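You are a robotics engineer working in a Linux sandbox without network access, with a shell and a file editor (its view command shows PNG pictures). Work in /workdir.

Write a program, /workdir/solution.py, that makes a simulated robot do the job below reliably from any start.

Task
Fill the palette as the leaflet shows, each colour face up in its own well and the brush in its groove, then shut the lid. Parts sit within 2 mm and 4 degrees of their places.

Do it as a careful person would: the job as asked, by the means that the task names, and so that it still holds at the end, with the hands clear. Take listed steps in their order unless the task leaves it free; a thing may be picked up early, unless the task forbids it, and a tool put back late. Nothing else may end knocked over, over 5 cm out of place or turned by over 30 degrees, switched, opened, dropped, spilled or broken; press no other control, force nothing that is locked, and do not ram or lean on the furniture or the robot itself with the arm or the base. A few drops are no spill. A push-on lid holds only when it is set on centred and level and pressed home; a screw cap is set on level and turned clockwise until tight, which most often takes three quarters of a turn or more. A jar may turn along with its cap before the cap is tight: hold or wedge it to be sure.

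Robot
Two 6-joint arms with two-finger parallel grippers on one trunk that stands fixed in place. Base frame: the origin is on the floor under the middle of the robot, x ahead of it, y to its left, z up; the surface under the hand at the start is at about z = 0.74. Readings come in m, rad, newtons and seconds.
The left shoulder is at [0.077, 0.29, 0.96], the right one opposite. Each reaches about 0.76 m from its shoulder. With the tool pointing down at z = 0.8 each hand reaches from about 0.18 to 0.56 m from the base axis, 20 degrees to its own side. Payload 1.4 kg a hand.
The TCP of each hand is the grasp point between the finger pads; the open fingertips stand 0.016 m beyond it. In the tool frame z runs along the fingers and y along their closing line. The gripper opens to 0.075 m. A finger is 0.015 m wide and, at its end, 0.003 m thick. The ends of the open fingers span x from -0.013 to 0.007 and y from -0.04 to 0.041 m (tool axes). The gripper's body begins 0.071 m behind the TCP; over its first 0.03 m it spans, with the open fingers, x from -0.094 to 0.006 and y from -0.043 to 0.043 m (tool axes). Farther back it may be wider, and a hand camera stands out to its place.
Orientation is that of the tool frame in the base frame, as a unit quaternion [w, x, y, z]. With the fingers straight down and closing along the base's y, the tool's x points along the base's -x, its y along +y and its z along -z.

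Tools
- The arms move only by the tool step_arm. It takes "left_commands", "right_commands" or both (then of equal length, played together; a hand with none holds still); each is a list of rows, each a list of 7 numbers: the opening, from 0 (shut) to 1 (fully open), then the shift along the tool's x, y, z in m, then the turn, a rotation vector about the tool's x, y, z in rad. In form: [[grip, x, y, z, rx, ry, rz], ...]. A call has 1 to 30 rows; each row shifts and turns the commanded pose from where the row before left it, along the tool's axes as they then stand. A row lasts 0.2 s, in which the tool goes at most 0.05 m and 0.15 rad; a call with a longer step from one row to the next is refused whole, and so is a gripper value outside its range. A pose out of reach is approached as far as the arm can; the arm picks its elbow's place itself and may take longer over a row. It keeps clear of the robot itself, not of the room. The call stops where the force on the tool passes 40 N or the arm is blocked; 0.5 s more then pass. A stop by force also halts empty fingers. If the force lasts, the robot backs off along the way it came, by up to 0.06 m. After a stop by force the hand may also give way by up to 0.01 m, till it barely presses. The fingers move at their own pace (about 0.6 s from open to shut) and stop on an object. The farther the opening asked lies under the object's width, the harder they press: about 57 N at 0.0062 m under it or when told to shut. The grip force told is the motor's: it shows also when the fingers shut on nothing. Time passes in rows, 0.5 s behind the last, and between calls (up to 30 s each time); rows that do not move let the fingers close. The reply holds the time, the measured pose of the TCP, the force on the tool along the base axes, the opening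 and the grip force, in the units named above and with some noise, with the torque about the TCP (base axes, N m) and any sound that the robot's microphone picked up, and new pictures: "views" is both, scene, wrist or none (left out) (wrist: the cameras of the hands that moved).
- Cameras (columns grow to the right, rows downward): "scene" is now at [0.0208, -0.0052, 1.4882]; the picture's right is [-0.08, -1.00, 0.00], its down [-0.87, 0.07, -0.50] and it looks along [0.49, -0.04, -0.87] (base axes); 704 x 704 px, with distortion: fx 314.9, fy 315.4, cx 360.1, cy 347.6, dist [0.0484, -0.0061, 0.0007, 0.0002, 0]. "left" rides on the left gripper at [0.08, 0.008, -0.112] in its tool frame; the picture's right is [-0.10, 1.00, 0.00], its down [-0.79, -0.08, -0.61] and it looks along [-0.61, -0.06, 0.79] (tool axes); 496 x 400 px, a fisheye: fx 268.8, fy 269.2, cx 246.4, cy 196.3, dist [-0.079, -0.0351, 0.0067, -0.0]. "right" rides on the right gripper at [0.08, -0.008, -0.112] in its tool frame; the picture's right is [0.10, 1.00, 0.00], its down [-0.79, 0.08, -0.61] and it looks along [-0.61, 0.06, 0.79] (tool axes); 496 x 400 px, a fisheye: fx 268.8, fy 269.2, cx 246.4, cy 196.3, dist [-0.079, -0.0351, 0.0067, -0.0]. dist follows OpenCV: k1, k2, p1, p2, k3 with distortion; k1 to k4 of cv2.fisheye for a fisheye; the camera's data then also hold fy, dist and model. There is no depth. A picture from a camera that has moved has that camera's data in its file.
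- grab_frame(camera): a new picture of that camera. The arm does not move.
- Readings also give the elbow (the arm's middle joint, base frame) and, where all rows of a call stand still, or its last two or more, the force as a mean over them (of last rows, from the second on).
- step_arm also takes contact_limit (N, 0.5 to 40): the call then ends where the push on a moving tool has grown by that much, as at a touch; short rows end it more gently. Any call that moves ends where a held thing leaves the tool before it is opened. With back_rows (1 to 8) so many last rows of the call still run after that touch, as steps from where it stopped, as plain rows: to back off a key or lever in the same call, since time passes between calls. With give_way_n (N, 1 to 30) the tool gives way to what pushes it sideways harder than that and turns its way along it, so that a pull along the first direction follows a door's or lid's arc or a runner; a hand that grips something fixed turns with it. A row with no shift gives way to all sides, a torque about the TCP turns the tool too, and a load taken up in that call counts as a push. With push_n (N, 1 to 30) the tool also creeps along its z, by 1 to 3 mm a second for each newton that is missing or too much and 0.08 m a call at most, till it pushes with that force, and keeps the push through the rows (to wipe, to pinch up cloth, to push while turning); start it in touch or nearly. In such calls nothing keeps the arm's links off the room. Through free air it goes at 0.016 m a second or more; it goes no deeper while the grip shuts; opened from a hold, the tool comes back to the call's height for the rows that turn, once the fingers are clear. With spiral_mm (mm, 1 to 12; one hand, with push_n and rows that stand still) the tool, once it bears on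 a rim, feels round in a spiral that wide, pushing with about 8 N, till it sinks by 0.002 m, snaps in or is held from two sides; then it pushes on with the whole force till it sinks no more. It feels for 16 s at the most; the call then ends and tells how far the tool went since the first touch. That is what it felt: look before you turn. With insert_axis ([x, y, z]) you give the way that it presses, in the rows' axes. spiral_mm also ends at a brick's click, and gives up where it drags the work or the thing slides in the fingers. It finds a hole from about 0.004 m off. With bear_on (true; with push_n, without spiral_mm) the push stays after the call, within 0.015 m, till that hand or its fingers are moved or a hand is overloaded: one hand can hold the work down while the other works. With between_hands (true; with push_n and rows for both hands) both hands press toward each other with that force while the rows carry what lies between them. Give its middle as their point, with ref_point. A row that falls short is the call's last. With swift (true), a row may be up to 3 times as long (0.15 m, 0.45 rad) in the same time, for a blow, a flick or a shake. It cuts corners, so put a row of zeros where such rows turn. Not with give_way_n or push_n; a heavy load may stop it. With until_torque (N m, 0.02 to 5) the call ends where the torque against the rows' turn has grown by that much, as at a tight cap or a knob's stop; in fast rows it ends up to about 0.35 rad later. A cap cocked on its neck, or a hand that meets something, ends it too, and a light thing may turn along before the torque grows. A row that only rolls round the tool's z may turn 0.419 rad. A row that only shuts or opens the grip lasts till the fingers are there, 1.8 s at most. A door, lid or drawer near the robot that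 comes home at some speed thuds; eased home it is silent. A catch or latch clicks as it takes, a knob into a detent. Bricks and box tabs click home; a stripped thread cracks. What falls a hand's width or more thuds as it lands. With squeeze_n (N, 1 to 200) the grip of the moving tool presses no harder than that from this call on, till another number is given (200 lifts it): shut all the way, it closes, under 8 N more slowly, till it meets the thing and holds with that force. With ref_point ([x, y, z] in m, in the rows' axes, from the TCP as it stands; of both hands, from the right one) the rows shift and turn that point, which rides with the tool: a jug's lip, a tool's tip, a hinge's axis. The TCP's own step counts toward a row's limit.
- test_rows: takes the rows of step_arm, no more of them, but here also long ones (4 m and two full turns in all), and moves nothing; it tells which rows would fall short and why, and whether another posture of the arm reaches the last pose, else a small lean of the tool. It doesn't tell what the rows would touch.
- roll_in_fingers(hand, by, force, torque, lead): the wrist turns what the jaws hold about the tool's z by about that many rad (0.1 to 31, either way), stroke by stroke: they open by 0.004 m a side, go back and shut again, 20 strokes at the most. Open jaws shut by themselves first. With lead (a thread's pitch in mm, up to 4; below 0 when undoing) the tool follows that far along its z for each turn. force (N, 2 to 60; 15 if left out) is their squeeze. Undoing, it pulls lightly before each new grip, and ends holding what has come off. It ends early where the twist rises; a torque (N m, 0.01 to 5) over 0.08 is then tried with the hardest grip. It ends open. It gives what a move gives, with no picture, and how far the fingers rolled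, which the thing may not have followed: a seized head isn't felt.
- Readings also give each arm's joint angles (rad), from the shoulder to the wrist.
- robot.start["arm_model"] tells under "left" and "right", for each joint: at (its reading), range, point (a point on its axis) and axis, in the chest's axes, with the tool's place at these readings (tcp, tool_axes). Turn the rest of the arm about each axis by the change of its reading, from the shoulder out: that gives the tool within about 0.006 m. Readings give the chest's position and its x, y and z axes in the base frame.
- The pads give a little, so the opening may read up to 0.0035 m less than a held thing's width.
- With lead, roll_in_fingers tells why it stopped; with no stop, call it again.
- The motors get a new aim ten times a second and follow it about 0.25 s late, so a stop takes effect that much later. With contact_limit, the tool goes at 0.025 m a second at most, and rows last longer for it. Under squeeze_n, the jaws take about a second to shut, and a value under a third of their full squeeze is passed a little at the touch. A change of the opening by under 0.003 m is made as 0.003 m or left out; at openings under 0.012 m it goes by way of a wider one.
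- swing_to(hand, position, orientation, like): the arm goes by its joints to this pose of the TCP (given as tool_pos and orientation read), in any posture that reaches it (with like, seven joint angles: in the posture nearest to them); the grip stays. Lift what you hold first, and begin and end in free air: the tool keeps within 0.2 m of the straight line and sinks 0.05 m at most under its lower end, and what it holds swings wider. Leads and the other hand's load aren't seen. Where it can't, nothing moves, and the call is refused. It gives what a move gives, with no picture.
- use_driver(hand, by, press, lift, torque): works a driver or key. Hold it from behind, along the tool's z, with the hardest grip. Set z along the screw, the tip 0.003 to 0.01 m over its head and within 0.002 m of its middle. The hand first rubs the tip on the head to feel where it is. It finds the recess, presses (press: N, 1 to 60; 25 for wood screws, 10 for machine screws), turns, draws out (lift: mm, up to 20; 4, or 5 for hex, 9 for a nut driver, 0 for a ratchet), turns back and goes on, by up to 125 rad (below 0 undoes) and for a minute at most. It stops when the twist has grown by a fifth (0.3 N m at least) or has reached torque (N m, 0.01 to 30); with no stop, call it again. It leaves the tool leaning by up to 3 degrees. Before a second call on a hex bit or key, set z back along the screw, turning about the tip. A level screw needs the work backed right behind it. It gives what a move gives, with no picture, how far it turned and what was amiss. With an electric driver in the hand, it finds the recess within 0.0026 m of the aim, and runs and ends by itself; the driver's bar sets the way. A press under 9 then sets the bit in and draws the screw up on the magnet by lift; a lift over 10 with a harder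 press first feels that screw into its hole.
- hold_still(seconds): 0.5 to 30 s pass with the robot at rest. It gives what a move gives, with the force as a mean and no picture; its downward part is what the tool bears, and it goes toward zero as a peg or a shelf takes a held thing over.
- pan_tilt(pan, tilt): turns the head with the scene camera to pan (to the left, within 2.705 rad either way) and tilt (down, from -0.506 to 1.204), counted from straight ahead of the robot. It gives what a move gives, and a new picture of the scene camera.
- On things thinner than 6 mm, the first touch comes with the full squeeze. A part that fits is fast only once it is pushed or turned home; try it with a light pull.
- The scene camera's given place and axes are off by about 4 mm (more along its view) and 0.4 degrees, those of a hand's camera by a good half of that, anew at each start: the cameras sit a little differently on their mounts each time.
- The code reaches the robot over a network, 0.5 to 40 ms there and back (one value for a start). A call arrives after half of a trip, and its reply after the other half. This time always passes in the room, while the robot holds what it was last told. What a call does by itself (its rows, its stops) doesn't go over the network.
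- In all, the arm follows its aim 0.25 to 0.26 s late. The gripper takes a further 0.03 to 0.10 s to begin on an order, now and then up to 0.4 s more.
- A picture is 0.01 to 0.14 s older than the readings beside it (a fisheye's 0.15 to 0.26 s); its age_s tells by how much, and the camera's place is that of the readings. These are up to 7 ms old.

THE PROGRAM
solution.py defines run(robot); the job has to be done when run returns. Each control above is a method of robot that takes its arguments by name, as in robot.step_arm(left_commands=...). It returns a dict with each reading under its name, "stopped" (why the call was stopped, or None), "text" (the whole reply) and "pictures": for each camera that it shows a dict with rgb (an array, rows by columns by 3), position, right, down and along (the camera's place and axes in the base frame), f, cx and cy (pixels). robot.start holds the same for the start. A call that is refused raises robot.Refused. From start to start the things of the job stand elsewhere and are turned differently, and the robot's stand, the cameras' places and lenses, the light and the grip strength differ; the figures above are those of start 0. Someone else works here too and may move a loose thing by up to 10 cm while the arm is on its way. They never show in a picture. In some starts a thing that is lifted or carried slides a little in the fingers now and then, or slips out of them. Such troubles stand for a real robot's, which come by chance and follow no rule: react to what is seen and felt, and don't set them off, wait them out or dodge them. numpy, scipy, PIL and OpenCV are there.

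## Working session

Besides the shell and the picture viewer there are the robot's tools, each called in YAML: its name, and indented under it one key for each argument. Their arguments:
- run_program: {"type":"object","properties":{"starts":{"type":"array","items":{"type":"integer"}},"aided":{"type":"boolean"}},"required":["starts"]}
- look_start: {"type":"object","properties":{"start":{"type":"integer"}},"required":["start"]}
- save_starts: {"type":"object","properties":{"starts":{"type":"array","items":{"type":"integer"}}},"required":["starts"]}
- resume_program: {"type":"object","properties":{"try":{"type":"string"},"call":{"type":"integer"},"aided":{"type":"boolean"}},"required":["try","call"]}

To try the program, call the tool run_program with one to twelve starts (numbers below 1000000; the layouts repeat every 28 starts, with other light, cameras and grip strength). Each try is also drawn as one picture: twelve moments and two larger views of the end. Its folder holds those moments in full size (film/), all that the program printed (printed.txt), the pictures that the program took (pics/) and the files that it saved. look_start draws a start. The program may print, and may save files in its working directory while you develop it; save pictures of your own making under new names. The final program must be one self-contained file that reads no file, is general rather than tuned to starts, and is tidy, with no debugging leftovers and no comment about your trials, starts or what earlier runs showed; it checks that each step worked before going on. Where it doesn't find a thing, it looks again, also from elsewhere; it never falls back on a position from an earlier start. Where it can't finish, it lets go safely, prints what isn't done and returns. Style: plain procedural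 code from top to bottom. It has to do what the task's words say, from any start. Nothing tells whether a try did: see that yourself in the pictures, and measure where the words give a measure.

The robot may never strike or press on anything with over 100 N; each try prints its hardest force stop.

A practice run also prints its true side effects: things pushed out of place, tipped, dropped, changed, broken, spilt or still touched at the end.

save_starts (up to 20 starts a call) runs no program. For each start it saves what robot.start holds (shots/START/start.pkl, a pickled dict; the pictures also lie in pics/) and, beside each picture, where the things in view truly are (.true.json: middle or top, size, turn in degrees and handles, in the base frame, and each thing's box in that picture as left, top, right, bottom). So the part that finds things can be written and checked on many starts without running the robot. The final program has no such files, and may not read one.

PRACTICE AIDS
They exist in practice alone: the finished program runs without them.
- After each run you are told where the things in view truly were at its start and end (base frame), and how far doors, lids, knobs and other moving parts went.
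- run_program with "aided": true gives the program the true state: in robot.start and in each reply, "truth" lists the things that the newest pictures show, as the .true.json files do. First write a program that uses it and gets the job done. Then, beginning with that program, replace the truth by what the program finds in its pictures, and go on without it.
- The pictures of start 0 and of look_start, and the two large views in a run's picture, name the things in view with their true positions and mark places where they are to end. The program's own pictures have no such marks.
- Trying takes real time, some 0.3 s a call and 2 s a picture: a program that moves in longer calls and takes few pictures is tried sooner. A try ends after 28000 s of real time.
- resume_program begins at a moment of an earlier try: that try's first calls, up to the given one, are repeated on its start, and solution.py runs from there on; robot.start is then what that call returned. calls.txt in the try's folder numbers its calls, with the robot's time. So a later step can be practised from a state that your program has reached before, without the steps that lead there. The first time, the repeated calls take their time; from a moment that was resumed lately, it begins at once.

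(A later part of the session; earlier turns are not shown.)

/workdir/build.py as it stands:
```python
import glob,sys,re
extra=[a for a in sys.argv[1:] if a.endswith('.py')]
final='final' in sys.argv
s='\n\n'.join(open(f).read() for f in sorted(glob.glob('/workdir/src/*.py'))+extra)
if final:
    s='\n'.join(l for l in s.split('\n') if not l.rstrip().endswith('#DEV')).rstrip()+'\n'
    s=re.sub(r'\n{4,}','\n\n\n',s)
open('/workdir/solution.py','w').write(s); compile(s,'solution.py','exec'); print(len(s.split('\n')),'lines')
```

resume_program:
  try: "047_start265"
  call: 1006
  aided: true

```text
start 265: the program ran to its end; ended at 1383 s after 112 calls; force stops 0; side effects: none; picture: runs/051_start265/film.png
truly, at the start (base frame, m): palette case middle [0.587, -0.06, 0.745], turned 176.0 degrees; round colour pan middle [0.48, 0.247, 0.748], turned -93.0 degrees; round colour pan middle [0.537, -0.34, 0.748], turned -85.0 degrees; round colour pan middle [0.544, 0.176, 0.748], turned -93.0 degrees; round colour pan middle [0.473, 0.112, 0.748], turned -93.0 degrees; round colour pan middle [0.477, 0.18, 0.748], turned -93.0 degrees; round colour pan middle [0.548, 0.244, 0.748], turned -93.0 degrees; round colour pan middle [0.519, -0.265, 0.748], turned -16.0 degrees; round colour pan middle [0.541, 0.109, 0.748], turned -93.0 degrees; oblong powder pan middle [0.478, -0.449, 0.748], turned -85.0 degrees; oblong powder pan middle [0.545, -0.428, 0.748], turned -85.0 degrees; double-ended brush middle [0.465, -0.322, 0.756], turned -85.0 degrees; face cloth middle [0.546, 0.416, 0.758], its own corners [[0.644, 0.504, 0.756], [0.455, 0.505, 0.747], [0.446, 0.353, 0.747], [0.644, 0.326, 0.751]], 39% lying open; face cloth tray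 middle [0.545, 0.415, 0.76], turned -90.0 degrees; palette lid middle [0.58, -0.151, 0.81], turned to 108.7 degrees (shut 0.0, open 108.0); pan and brush tray middle [0.505, -0.361, 0.748], turned -85.0 degrees
truly, at the end (base frame, m): palette case middle [0.602, -0.108, 0.745], turned 168.0 degrees; round colour pan middle [0.684, -0.161, 0.75], turned -115.0 degrees; round colour pan middle [0.645, -0.152, 0.75], turned -102.0 degrees; round colour pan middle [0.606, -0.145, 0.75], turned 6.0 degrees; round colour pan middle [0.566, -0.137, 0.75], turned -150.0 degrees; round colour pan middle [0.692, -0.122, 0.75], turned -126.0 degrees; round colour pan middle [0.653, -0.113, 0.75], turned 13.0 degrees; round colour pan middle [0.614, -0.105, 0.75], turned -103.0 degrees; round colour pan middle [0.575, -0.097, 0.75], turned -45.0 degrees; oblong powder pan middle [0.513, -0.126, 0.75], turned -12.0 degrees; oblong powder pan middle [0.521, -0.086, 0.75], turned -12.0 degrees; double-ended brush middle [0.609, -0.066, 0.751], turned -12.0 degrees; pan and brush tray middle [0.503, -0.361, 0.748], turned -84.0 degrees; face cloth middle [0.546, 0.416, 0.758], its own corners [[0.644, 0.504, 0.756], [0.455, 0.505, 0.747], [0.446, 0.353, 0.747], [0.644, 0.326, 0.751]], 39% lying open; face cloth tray middle [0.545, 0.415, 0.76], turned -90.0 degrees; pressed pan tray middle [0.511, 0.178, 0.745], turned -93.0 degrees
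truly, parts that move: palette lid turns from 0 (shut) to 108 (open) degrees: 108.7 at the start, -0 to 110 on the way, -0 at the end
True True
```

```bash
cd /workdir; sed -n '10,$p' runs/051*/dev.txt | grep -v "spot case\|restated\|watch" | cut -c1-420
```

```text
#8 head at well brush 0.86
#8 hardest 7.8 []
#8 lookout left 7.8 [ 164. -108.  100.]
#9 lies in? False TRUTH [-2. -1.  2.] tilt 15
#9 seated? brush 0.87 [-1.71 1.70 -0.00 | -0.0 0.0 -2.0] eye [ 164. -117.   98.] 0.96 TRUTH [-2. -1.  2.] tilt 15
#9 push brush [1. 0. 0.] 4.0 cost 12.3 [ 0.68 -0.08  0.76  0.05  0.79  0.  ] askew -165
#16 pushed (-15.7 0.5 -0.1|1 -0 -1) (-14.1 -1.2 -1.1|1 1 -0) (-11.4 0.7 -2.5|0 0 2) (-11.7 0.4 -1.0|1 0 2) (-9.6 1.2 -2.4|1 -1 4) (-9.3 1.3 -3.0|2 -2 6) (-8.4 0.7 -2.9|1 -2 7) (-7.8 1.1 -2.2|1 -3 6) (-7.2 -0.6 -1.1|1 -2 6) (-4.4 1.3 0.1|0 -4 5) (-2.4 -0.8 -1.3|0 -2 7) (0.6 -0.9 0.1|-1 -2 6) TRUTH [-1. -2.  2.] tilt 20
#16 lookout left 10.3 [ 161. -133.  107.]
#17 lies in? False TRUTH [-1. -2.  2.] tilt 20
#17 seated? brush 0.87 [-1.42 0.76 -0.00 | -0.0 -0.0 -0.4] eye [ 161. -133.  110.] 0.98 TRUTH [-1. -2.  2.] tilt 20
#17 push brush [1. 0. 0.] 4.0 cost 16.4 [ 0.69 -0.09  0.75  0.29  0.77  0.03] askew -150
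#24 pushed (-15.9 -0.1 -0.2|0 1 1) (-14.0 -0.5 -2.7|0 1 3) (-13.5 -0.6 -2.6|0 2 5) (-10.0 1.3 -2.5|-3 0 7) (-11.1 2.0 -0.6|-1 -1 5) (-9.1 1.6 -2.7|-1 -2 8) (-9.1 1.0 -2.1|-0 -3 6) (-8.7 0.3 -2.2|-0 -3 7) (-8.1 0.4 -2.5|-0 -3 7) (-7.1 1.0 -2.8|-0 -4 7) (-6.4 -1.5 -2.3|-1 -2 6) (-6.3 -1.5 -1.2|-0 -1 6) (-3.4 0.2 0.1|-1 -2 6) (-2.3 0.5 0.3|-0 -2 5) (-0.7 -0.0 0.4|0 -2 5) (1.4 -1.6 0.8|0 -1 4) TRUTH [ 2. -2.  0.] tilt 15
#24 lookout left 11.5 [ 163. -183.  137.]
#25 lies in? True TRUTH [ 2. -2.  0.] tilt 15
#25 no plan
#26 lid right 2.9 [ 0.53 -0.22  0.82  0.17  0.35  0.  ] [ 45. -23.  10.]
#28 over lid True 0.95 [ 23.7 -44.4  30.2]
#28 on lid? True [ 21.2 -51.9  15.8]  [-3.7 -1.2  4.6]
#28    ! 1375.3 right None ['heard: click']
#28 pressed [-2.5 -0.9  6.1] heard: click
```

```bash
cd /workdir; python build.py
```

```text
2039 lines
```

run_program:
  starts: [265,41,237,45,53]
  aided: true

```text
start 265: the program ran to its end; ended at 1278 s after 1070 calls; force stops 0; side effects: none; picture: runs/052_start265/film.png
truly, at the start (base frame, m): palette case middle [0.587, -0.06, 0.745], turned 176.0 degrees; round colour pan middle [0.48, 0.247, 0.748], turned -93.0 degrees; round colour pan middle [0.537, -0.34, 0.748], turned -85.0 degrees; round colour pan middle [0.544, 0.176, 0.748], turned -93.0 degrees; round colour pan middle [0.473, 0.112, 0.748], turned -93.0 degrees; round colour pan middle [0.477, 0.18, 0.748], turned -93.0 degrees; round colour pan middle [0.548, 0.244, 0.748], turned -93.0 degrees; round colour pan middle [0.519, -0.265, 0.748], turned -16.0 degrees; round colour pan middle [0.541, 0.109, 0.748], turned -93.0 degrees; oblong powder pan middle [0.478, -0.449, 0.748], turned -85.0 degrees; oblong powder pan middle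 [0.545, -0.428, 0.748], turned -85.0 degrees; double-ended brush middle [0.465, -0.322, 0.756], turned -85.0 degrees; face cloth middle [0.546, 0.416, 0.758], its own corners [[0.644, 0.504, 0.756], [0.455, 0.505, 0.747], [0.446, 0.353, 0.747], [0.644, 0.326, 0.751]], 39% lying open; face cloth tray middle [0.545, 0.415, 0.76], turned -90.0 degrees; palette lid middle [0.58, -0.151, 0.81], turned to 108.7 degrees (shut 0.0, open 108.0); pan and brush tray middle [0.505, -0.361, 0.748], turned -85.0 degrees
truly, at the end (base frame, m): palette case middle [0.548, -0.065, 0.745], turned 175.0 degrees; round colour pan middle [0.635, -0.108, 0.75], turned -161.0 degrees; round colour pan middle [0.596, -0.105, 0.75], turned -93.0 degrees; round colour pan middle [0.555, -0.102, 0.75], turned -1.0 degrees; round colour pan middle [0.516, -0.098, 0.75], turned -161.0 degrees; round colour pan middle [0.639, -0.068, 0.75], turned -73.0 degrees; round colour pan middle [0.599, -0.065, 0.75], turned 9.0 degrees; round colour pan middle [0.559, -0.061, 0.75], turned -5.0 degrees; round colour pan middle [0.52, -0.058, 0.75], turned -129.0 degrees; oblong powder pan middle [0.462, -0.093, 0.75], turned -5.0 degrees; oblong powder pan middle [0.466, -0.053, 0.75], turned -5.0 degrees; double-ended brush middle [0.552, -0.022, 0.751], turned 175.0 degrees; pan and brush tray middle [0.504, -0.361, 0.748], turned -84.0 degrees; face cloth middle [0.546, 0.416, 0.758], its own corners [[0.644, 0.504, 0.756], [0.455, 0.505, 0.747], [0.446, 0.353, 0.747], [0.644, 0.326, 0.751]], 39% lying open; face cloth tray middle [0.545, 0.415, 0.76], turned -90.0 degrees; pressed pan tray middle [0.511, 0.178, 0.745], turned -93.0 degrees
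truly, parts that move: palette lid turns from 0 (shut) to 108 (open) degrees: 108.7 at the start, -0 to 110 on the way, -0 at the end

start 41: the program ran to its end; ended at 1418 s after 1116 calls; force stops 0; side effects: none; picture: runs/052_start41/film.png
truly, at the start (base frame, m): palette case middle [0.587, -0.06, 0.745], turned 176.0 degrees; round colour pan middle [0.48, 0.247, 0.748], turned -93.0 degrees; round colour pan middle [0.537, -0.34, 0.748], turned -85.0 degrees; round colour pan middle [0.544, 0.176, 0.748], turned -93.0 degrees; round colour pan middle [0.473, 0.112, 0.748], turned -93.0 degrees; round colour pan middle [0.477, 0.18, 0.748], turned -93.0 degrees; round colour pan middle [0.548, 0.244, 0.748], turned -93.0 degrees; round colour pan middle [0.519, -0.265, 0.748], turned -16.0 degrees; round colour pan middle [0.541, 0.109, 0.748], turned -93.0 degrees; oblong powder pan middle [0.478, -0.449, 0.748], turned -85.0 degrees; oblong powder pan middle [0.545, -0.428, 0.748], turned -85.0 degrees; double-ended brush middle [0.465, -0.322, 0.756], turned -85.0 degrees; palette lid middle [0.58, -0.151, 0.81], turned to 108.7 degrees (shut 0.0, open 108.0); pan and brush tray middle [0.505, -0.361, 0.748], turned -85.0 degrees; face cloth middle [0.546, 0.416, 0.758], its own corners [[0.644, 0.504, 0.756], [0.455, 0.505, 0.747], [0.446, 0.353, 0.747], [0.644, 0.326, 0.751]], 39% lying open; face cloth tray middle [0.545, 0.415, 0.76], turned -90.0 degrees
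truly, at the end (base frame, m): palette case middle [0.546, -0.066, 0.745], turned 175.0 degrees; round colour pan middle [0.634, -0.11, 0.75], turned 130.0 degrees; round colour pan middle [0.593, -0.106, 0.75], turned -94.0 degrees; round colour pan middle [0.554, -0.102, 0.75], turned 17.0 degrees; round colour pan middle [0.513, -0.099, 0.75], turned -158.0 degrees; round colour pan middle [0.638, -0.07, 0.75], turned -129.0 degrees; round colour pan middle [0.598, -0.066, 0.75], turned -130.0 degrees; round colour pan middle [0.557, -0.063, 0.75], turned 6.0 degrees; round colour pan middle [0.517, -0.059, 0.75], turned -139.0 degrees; oblong powder pan middle [0.461, -0.094, 0.75], turned -5.0 degrees; oblong powder pan middle [0.464, -0.055, 0.75], turned -5.0 degrees; double-ended brush middle [0.55, -0.024, 0.751], turned 175.0 degrees; pan and brush tray middle [0.505, -0.361, 0.748], turned -85.0 degrees; face cloth middle [0.546, 0.416, 0.758], its own corners [[0.644, 0.504, 0.756], [0.455, 0.505, 0.747], [0.446, 0.353, 0.747], [0.644, 0.326, 0.751]], 39% lying open; face cloth tray middle [0.545, 0.415, 0.76], turned -90.0 degrees; pressed pan tray middle [0.51, 0.178, 0.745], turned -93.0 degrees
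truly, parts that move: palette lid turns from 0 (shut) to 108 (open) degrees: 108.7 at the start, -0 to 110 on the way, -0 at the end

start 237: the program ran to its end; ended at 1424 s after 1163 calls; force stops 0; side effects: none; picture: runs/052_start237/film.png
truly, at the start (base frame, m): palette case middle [0.587, -0.06, 0.745], turned 176.0 degrees; round colour pan middle [0.48, 0.247, 0.748], turned -93.0 degrees; round colour pan middle [0.537, -0.34, 0.748], turned -85.0 degrees; round colour pan middle [0.544, 0.176, 0.748], turned -93.0 degrees; round colour pan middle [0.473, 0.112, 0.748], turned -93.0 degrees; round colour pan middle [0.477, 0.18, 0.748], turned -93.0 degrees; round colour pan middle [0.548, 0.244, 0.748], turned -93.0 degrees; round colour pan middle [0.519, -0.265, 0.748], turned -16.0 degrees; round colour pan middle [0.541, 0.109, 0.748], turned -93.0 degrees; oblong powder pan middle [0.478, -0.449, 0.748], turned -85.0 degrees; oblong powder pan middle [0.545, -0.428, 0.748], turned -85.0 degrees; double-ended brush middle [0.465, -0.322, 0.756], turned -85.0 degrees; palette lid middle [0.58, -0.151, 0.81], turned to 108.7 degrees (shut 0.0, open 108.0); face cloth middle [0.546, 0.416, 0.758], its own corners [[0.644, 0.504, 0.756], [0.455, 0.505, 0.747], [0.446, 0.353, 0.747], [0.644, 0.326, 0.751]], 39% lying open; face cloth tray middle [0.545, 0.415, 0.76], turned -90.0 degrees; pan and brush tray middle [0.505, -0.361, 0.748], turned -85.0 degrees
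truly, at the end (base frame, m): palette case middle [0.547, -0.062, 0.745], turned 175.0 degrees; round colour pan middle [0.634, -0.105, 0.75], turned -94.0 degrees; round colour pan middle [0.594, -0.102, 0.75], turned -109.0 degrees; round colour pan middle [0.554, -0.099, 0.75], turned 12.0 degrees; round colour pan middle [0.515, -0.094, 0.75], turned -167.0 degrees; round colour pan middle [0.638, -0.064, 0.75], turned 36.0 degrees; round colour pan middle [0.598, -0.062, 0.75], turned 8.0 degrees; round colour pan middle [0.558, -0.058, 0.75], turned 6.0 degrees; round colour pan middle [0.518, -0.055, 0.75], turned 178.0 degrees; oblong powder pan middle [0.461, -0.09, 0.75], turned -4.0 degrees; oblong powder pan middle [0.465, -0.051, 0.75], turned -5.0 degrees; double-ended brush middle [0.549, -0.021, 0.751], turned 175.0 degrees; pan and brush tray middle [0.505, -0.361, 0.748], turned -84.0 degrees; face cloth middle [0.546, 0.416, 0.758], its own corners [[0.644, 0.504, 0.756], [0.455, 0.505, 0.747], [0.446, 0.353, 0.747], [0.644, 0.326, 0.751]], 39% lying open; face cloth tray middle [0.545, 0.415, 0.76], turned -90.0 degrees; pressed pan tray middle [0.511, 0.178, 0.745], turned -93.0 degrees
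truly, parts that move: palette lid turns from 0 (shut) to 108 (open) degrees: 108.7 at the start, -0 to 110 on the way, -0 at the end

start 45: the program ran to its end; ended at 1317 s after 1112 calls; force stops 0; side effects: none; picture: runs/052_start45/film.png
truly, at the start (base frame, m): palette case middle [0.5, -0.115, 0.745], turned 173.0 degrees; round colour pan middle [0.456, 0.238, 0.748], turned -85.0 degrees; round colour pan middle [0.533, -0.331, 0.748], turned -89.0 degrees; round colour pan middle [0.53, 0.176, 0.748], turned -85.0 degrees; round colour pan middle [0.468, 0.103, 0.748], turned -85.0 degrees; round colour pan middle [0.462, 0.17, 0.748], turned -85.0 degrees; round colour pan middle [0.524, 0.244, 0.748], turned -85.0 degrees; round colour pan middle [0.532, -0.264, 0.748], turned -89.0 degrees; round colour pan middle [0.535, 0.108, 0.748], turned -85.0 degrees; oblong powder pan middle [0.467, -0.435, 0.748], turned -89.0 degrees; oblong powder pan middle [0.535, -0.419, 0.748], turned -89.0 degrees; double-ended brush middle [0.463, -0.307, 0.756], turned -89.0 degrees; palette lid middle [0.489, -0.205, 0.81], turned to 108.7 degrees (shut 0.0, open 108.0); pan and brush tray middle [0.5, -0.349, 0.748], turned -89.0 degrees; face cloth middle [0.546, 0.416, 0.758], its own corners [[0.644, 0.504, 0.756], [0.455, 0.505, 0.747], [0.446, 0.353, 0.747], [0.644, 0.326, 0.751]], 39% lying open; face cloth tray middle [0.545, 0.415, 0.76], turned -90.0 degrees
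truly, at the end (base frame, m): palette case middle [0.5, -0.115, 0.745], turned 173.0 degrees; round colour pan middle [0.586, -0.161, 0.75], turned -80.0 degrees; round colour pan middle [0.545, -0.157, 0.75], turned -79.0 degrees; round colour pan middle [0.507, -0.151, 0.75], turned -54.0 degrees; round colour pan middle [0.466, -0.145, 0.75], turned -41.0 degrees; round colour pan middle [0.591, -0.122, 0.75], turned -76.0 degrees; round colour pan middle [0.55, -0.116, 0.75], turned 91.0 degrees; round colour pan middle [0.511, -0.111, 0.75], turned -125.0 degrees; round colour pan middle [0.471, -0.106, 0.75], turned 63.0 degrees; oblong powder pan middle [0.413, -0.139, 0.75], turned -7.0 degrees; oblong powder pan middle [0.418, -0.1, 0.75], turned 173.0 degrees; double-ended brush middle [0.506, -0.073, 0.751], turned 174.0 degrees; pan and brush tray middle [0.5, -0.349, 0.748], turned -89.0 degrees; face cloth middle [0.546, 0.416, 0.758], its own corners [[0.644, 0.504, 0.756], [0.455, 0.505, 0.747], [0.446, 0.353, 0.747], [0.644, 0.326, 0.751]], 39% lying open; face cloth tray middle [0.545, 0.415, 0.76], turned -90.0 degrees; pressed pan tray middle [0.496, 0.173, 0.745], turned -85.0 degrees
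truly, parts that move: palette lid turns from 0 (shut) to 108 (open) degrees: 108.7 at the start, -0 to 110 on the way, -0 at the end

start 53: the program ran to its end; ended at 1068 s after 913 calls; force stops 0; side effects: none; picture: runs/052_start53/film.png
truly, at the start (base frame, m): palette case middle [0.536, -0.03, 0.745], turned -60.0 degrees; round colour pan middle [0.436, 0.298, 0.748], turned -90.0 degrees; round colour pan middle [0.49, -0.297, 0.748], turned -93.0 degrees; round colour pan middle [0.504, 0.23, 0.748], turned -90.0 degrees; round colour pan middle [0.436, 0.162, 0.748], turned -90.0 degrees; round colour pan middle [0.436, 0.23, 0.748], turned -90.0 degrees; round colour pan middle [0.504, 0.298, 0.748], turned -90.0 degrees; round colour pan middle [0.493, -0.23, 0.748], turned -93.0 degrees; round colour pan middle [0.504, 0.162, 0.748], turned -90.0 degrees; oblong powder pan middle [0.416, -0.397, 0.748], turned -93.0 degrees; oblong powder pan middle [0.486, -0.385, 0.748], turned -93.0 degrees; double-ended brush middle [0.421, -0.269, 0.756], turned -93.0 degrees; pan and brush tray middle [0.455, -0.314, 0.748], turned -93.0 degrees; palette lid middle [0.615, 0.016, 0.81], turned to 108.7 degrees (shut 0.0, open 108.0); face cloth middle [0.496, 0.466, 0.758], its own corners [[0.594, 0.554, 0.756], [0.405, 0.555, 0.747], [0.396, 0.403, 0.747], [0.594, 0.376, 0.751]], 39% lying open; face cloth tray middle [0.495, 0.465, 0.76], turned -90.0 degrees
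truly, at the end (base frame, m): palette case middle [0.537, -0.032, 0.745], turned -60.0 degrees; round colour pan middle [0.522, 0.065, 0.75], turned -49.0 degrees; round colour pan middle [0.542, 0.031, 0.75], turned -73.0 degrees; round colour pan middle [0.562, -0.005, 0.75], turned -76.0 degrees; round colour pan middle [0.583, -0.039, 0.75], turned -59.0 degrees; round colour pan middle [0.487, 0.044, 0.75], turned -131.0 degrees; round colour pan middle [0.508, 0.01, 0.75], turned 170.0 degrees; round colour pan middle [0.528, -0.025, 0.75], turned -106.0 degrees; round colour pan middle [0.548, -0.059, 0.75], turned -128.0 degrees; oblong powder pan middle [0.609, -0.086, 0.75], turned -60.0 degrees; oblong powder pan middle [0.574, -0.106, 0.75], turned -60.0 degrees; double-ended brush middle [0.502, -0.054, 0.751], turned 120.0 degrees; face cloth middle [0.496, 0.466, 0.758], its own corners [[0.594, 0.554, 0.756], [0.405, 0.555, 0.747], [0.396, 0.403, 0.747], [0.594, 0.376, 0.751]], 39% lying open; face cloth tray middle [0.495, 0.465, 0.76], turned -90.0 degrees; pan and brush tray middle [0.454, -0.313, 0.748], turned -92.0 degrees; pressed pan tray middle [0.47, 0.23, 0.745], turned -90.0 degrees
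truly, parts that move: palette lid turns from 0 (shut) to 108 (open) degrees: 108.7 at the start, -0 to 109.5 on the way, -0 at the end
```

```bash
cd /workdir; ls runs | tail -6; for f in runs/052_*/dev.txt; do echo "== $f"; cat $(dirname $f)/printed.txt; sed -n '/== brush/,$p' $f | grep -E "== brush|laid|released|push brush|lies in|pushed" | sed -E 's/\(-?[0-9].*\) TRUTH/... TRUTH/' | cut -c1-200; done
```

```text
052_start237
052_start265
052_start41
052_start45
052_start53
solution_015.py
== runs/052_start237/dev.txt
#229 == brush right turn 0.0 lean 0 stop [9.9 3.6 1.3]
#236 == brush right turn 0.0 lean 30  [5.7 2.4 1.3]
#246 laid [ 0.  0. -0.] [-1.  0.  0.] [10.53 -0.14 1.02 | 0.1 0.0 -0.5] tip 1.3 range 7.9 share 0.98 room 79 [3, 3, 6]
#247 released TRUTH [ 2. -1.  2.] tilt 15
#248 push brush [-1.  0.  0.] 11.0 cost 1.3 [ 0.47 -0.02  0.76 -0.09  0.23  0.01] askew 0
#252 pushed ... TRUTH [ 1. -1.  1.] tilt 15
#253 lies in? True TRUTH [ 1. -1.  0.] tilt 15
== runs/052_start265/dev.txt
#221 == brush right turn 0.0 lean 0 stop [9.1 3.6 1.5]
#227 == brush right turn 0.0 lean 30  [3.5 0.2 1.5]
#237 laid [ 0.  0. -0.] [-1.  0.  0.] [10.94 -0.41 -0.17 | -0.2 0.4 0.1] tip 1.2 range 5.4 share 0.97 room 78 [5, 4, 6]
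#238 released TRUTH [11. -2.  2.] tilt 15
#239 push brush [-1.  0.  0.] 11.0 cost 1.3 [ 0.48 -0.02  0.76 -0.11  0.23  0.02] askew 0
#243 pushed ... TRUTH [-0. -1.  1.] tilt 14
#244 lies in? True TRUTH [-0. -2.  0.] tilt 15
== runs/052_start41/dev.txt
#233 == brush right turn 0.0 lean 0 stop [10.1  3.7  1.3]
#239 == brush right turn 0.0 lean 30  [3.8 0.5 1.3]
#253 laid [ 0.  0. -0.] [-1.  0.  0.] [10.65 -0.41 1.58 | -0.7 -0.1 -0.1] tip 5.7 range 2.4 share 0.97 room 79 [10, 8, 3]
#254 released TRUTH [ 8. -1.  2.] tilt 15
#255 push brush [-1.  0.  0.] 11.0 cost 1.3 [ 0.47 -0.02  0.75 -0.11  0.23  0.02] askew 0
#259 pushed ... TRUTH [-0. -1.  1.] tilt 15
#260 lies in? True TRUTH [-0. -1.  0.] tilt 15
== runs/052_start45/dev.txt
#233 == brush right turn 0.0 lean 25  [6.8 5.8 0.4]
#243 laid [ 0.  0. -0.] [-1.  0.  0.] [9.36 -0.07 1.47 | 0.3 0.0 -0.3] tip 1.1 range 2.7 share 0.95 room 80 [4, 3, 3]
#244 released TRUTH [ 7. -0.  2.] tilt 15
#245 push brush [-1.  0.  0.] 9.9 cost 0.0 [ 0.43 -0.07  0.76  1.51 -0.06 -0.01] askew 90
#251 pushed ... TRUTH [-1. -1.  0.] tilt 15
#252 lies in? True TRUTH [-1. -1.  0.] tilt 15
== runs/052_start53/dev.txt
#198 == brush right turn 0.0 lean 5  [5.2 2.7 1.8]
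#209 laid [0. 0. 0.] [1. 0. 0.] [-6.89 0.91 1.37 | 0.4 0.2 0.1] tip 0.3 range -0.6 share 0.94 room 81 [4, 1, 5]
#210 released TRUTH [-4. -0.  2.] tilt 15
#211 push brush [1. 0. 0.] 7.1 cost 0.4 [0.46 0.01 0.76 0.5  0.23 0.01] askew 90
#217 pushed ... TRUTH [ 2. -0.  0.] tilt 15
#218 lies in? True TRUTH [ 2. -0.  0.] tilt 15
```

```bash
cd /workdir; python build.py final; grep -nE "DEV|say\(|dev_|pickle|open\(|SETTLE|truth" solution.py; awk 'length>120{print FILENAME": "FNR": "length}' solution.py; python -m pyflakes solution.py 2>&1 | head; cp solution.py old/final_053.py; rm -rf old/src_053; cp -r src old/src_053; diff old/final_046.py solution.py
```

```text
1917 lines
python3.13: No module named pyflakes
801c801,804
<     """Where the tool's camera sees the brush aslant from the case's front, as (cost, pose)."""
---
>     """Where the tool's camera sees the brush aslant from the case's front, as (cost, pose).
> 
>     Places near those from which it has looked in vain cost more.
>     """
809a813,814
>     for eye in part.lookouts:
>         costs += 3 * np.exp(-(np.linalg.norm(eyes - eye, axis=1) / 0.04) ** 2)
1126a1132,1136
> def park_other(job, hand):
>     """Leave the table to this hand."""
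>     park(job, next(other for other in job.hands if other is not hand))
> 
> 
1335a1346,1367
> def search_case(job, view, guess, free):
>     """The case's rough pose near guess in a hand's picture, or None.
> 
>     Seen aslant from afar, the case is much distorted by the error in the hand's tilt,
>     so other tilts are tried if the match is poor.
>     """
>     eye = view.camera[:3, 3]
>     level_axis = unit(np.cross(UP, guess[:3, 3] - eye))
>     yaws = yaw_of(guess) + np.radians(np.arange(-8, 9, 4))
>     best_score, best = 0.45, None
>     for tilt in (0.0, -0.06, 0.06, -0.12, 0.12):
>         camera = frame(eye, turn(tilt * level_axis) @ view.camera[:3, :3])
>         tilted = SimpleNamespace(**{**vars(view), "camera": camera})
>         score, pose = spot_case(tilted, job.parts, guess[:3, 3], (0.07, 0.07), yaws, free)
>         score -= 0.1 * bool(tilt)
>         if score > best_score:
>             best_score, best = score, view.camera @ inverse(camera) @ pose
>         if best_score > 0.6:
>             break
>     return best
> 
> 
1340,1342c1372,1373
<         yaws = yaw_of(pose) + np.radians(np.arange(-8, 9, 4))
<         score, pose = spot_case(view, job.parts, pose[:3, 3], (0.07, 0.07), yaws, free)
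<         if score < 0.45:
---
>         pose = search_case(job, view, pose, free)
>         if pose is None:
1424,1425c1455,1456
< def brush_off_seat(job, part):
<     """The brush's pose relative to its seat, or None.
---
> def look_at_brush(job, part):
>     """Whether the brush lies in its groove, and else its pose relative to its seat or None.
1430c1461,1462
<     park(job, *(other for other in job.hands if other is not hand))
---
>     part.lookouts = [*part.lookouts[-2:], carry(inverse(hand.case.pose @ seat_of(part)) @ pose, hand.mount[:3, 3])]
>     park_other(job, hand)
1432c1464
<         return None
---
>         return False, None
1435c1467
<         return np.eye(4)
---
>         return True, None
1442,1450c1474
<     return inverse(seat) @ seen if share > 0.7 else None
< 
< 
< def is_seated(part, off):
<     if part.shape is BRUSH:
<         handle = np.outer([-1, 1], [part.shape.face[0], 0, 0])
<         moved = (carry(off, handle) - handle)[:, :2]
<         return abs(moved).max() < 0.003 and moved[:, 1].max() < 0.0017
<     return tilt_of(off) < LEVEL and np.hypot(*off[:2, 3]) < CENTRED and off[2, 3] < 0.001
---
>     return False, (inverse(seat) @ seen if share > 0.7 else None)
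1456,1457c1480,1483
<     if part.shape is not ROUND:
<         axis = 0 if part.shape is BRUSH else abs(way).argmax()
---
>     if part.shape is BRUSH:  # The end that rests on the rim seems to lie nearer the hinge.
>         way = np.eye(3)[0] * np.copysign(1, -off[0, 3] - BRUSH.face[0] * yaw_of(off))
>     elif part.shape is OBLONG:
>         axis = abs(way).argmax()
1463c1489
<     """See whether a part that lies on the case sits in its well; gives its pose relative to its seat, or None.
---
>     """See whether a part that lies on the case sits in its well.
1464a1491
>     Gives its pose relative to its seat if it is seen near enough to be pushed there, else None.
1468c1495
<         off = brush_off_seat(job, part)
---
>         seated, off = look_at_brush(job, part)
1471c1498,1499
<     if off is not None and is_seated(part, off):
---
>         seated = off is not None and tilt_of(off) < LEVEL and np.hypot(*off[:2, 3]) < CENTRED and off[2, 3] < 0.001
>     if seated:
1473c1501
<     return off
---
>     return None if seated or off is None or np.linalg.norm(off[:2, 3]) > 0.015 else off
1679,1680c1707,1708
< def push_home(job, hand, part, way, short):
<     """Push a part that lies so short of its well along way with the shut fingertips."""
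---
> def push_home(job, hand, part, way, short, gap):
>     """Push a part that lies so short of its well along way with the fingertips, parted by gap."""
1684c1712,1713
<     if lower_fingers(job, hand, shifted(pose, -(short + part.shape.aside) * way), 0):
---
>     park_other(job, hand)
>     if lower_fingers(job, hand, shifted(pose, -(short + part.shape.aside) * way), gap):
1689,1692c1718,1725
< def work_in(job, hand, part, way):
<     """Push the part, which the hand has just left at its well, till it is seen to be seated."""
<     lookout, opening, short = inverse(hand.case.pose) @ hand.command, hand.grip, part.shape.aside
<     for _ in range(4):
---
> def work_in(job, hand, part, way, short):
>     """Push a part that lies so short of its well till it is seen to be seated.
> 
>     A pan is looked at from where the hand now stands. The brush's round end may glance
>     off the shut fingertips, so from the second push on they are parted to catch it.
>     """
>     lookout, opening = inverse(hand.case.pose) @ hand.command, hand.grip
>     for go in range(4):
1694c1727
<             push_home(job, hand, part, way, short)
---
>             push_home(job, hand, part, way, short, 0.004 if go and part.shape is BRUSH else 0)
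1698c1731
<         if part.placed or off is None or np.linalg.norm(off[:2, 3]) > 0.015:
---
>         if off is None:
1702a1736,1744
> def rework_brush(job, part):
>     """Look again at a brush that lies on the case, and push it home if it is nearly there."""
>     off = check_seat(job, None, part)
>     if off is not None:
>         way, short = way_to_seat(part, off)
>         hand = min(job.hands, key=lambda hand: plan_push(hand, hand.case, part, way, short)[0])
>         work_in(job, hand, part, way, short)
> 
> 
1715c1757,1760
<         if lay_on_rim(job, hand, angle, -part.shape.aside * (sideways + lengthways)):
---
>         aside = part.shape.aside
>         if part.shape is BRUSH:  # A leaning hand sees it end on, and judges its place along the groove badly.
>             aside += 0.016 * np.sin(hand.grasp.lean) ** 2
>         if lay_on_rim(job, hand, angle, -aside * (sideways + lengthways)):
1719c1764
<                 end = laid_on_rim(part, angle, 0.005 * sideways - part.shape.aside * lengthways) @ hand.grasp.tool
---
>                 end = laid_on_rim(part, angle, 0.005 * sideways - aside * lengthways) @ hand.grasp.tool
1722c1767
<             work_in(job, hand, part, lengthways)
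---
>             work_in(job, hand, part, lengthways, aside)
1771c1816
<         check_seat(job, None, part)
---
>         rework_brush(job, part)
1851c1896
<                              placed=False, loose=False, failed=[], missed=[], set_downs=0)
---
>                              placed=False, loose=False, failed=[], missed=[], lookouts=[], set_downs=0)
```

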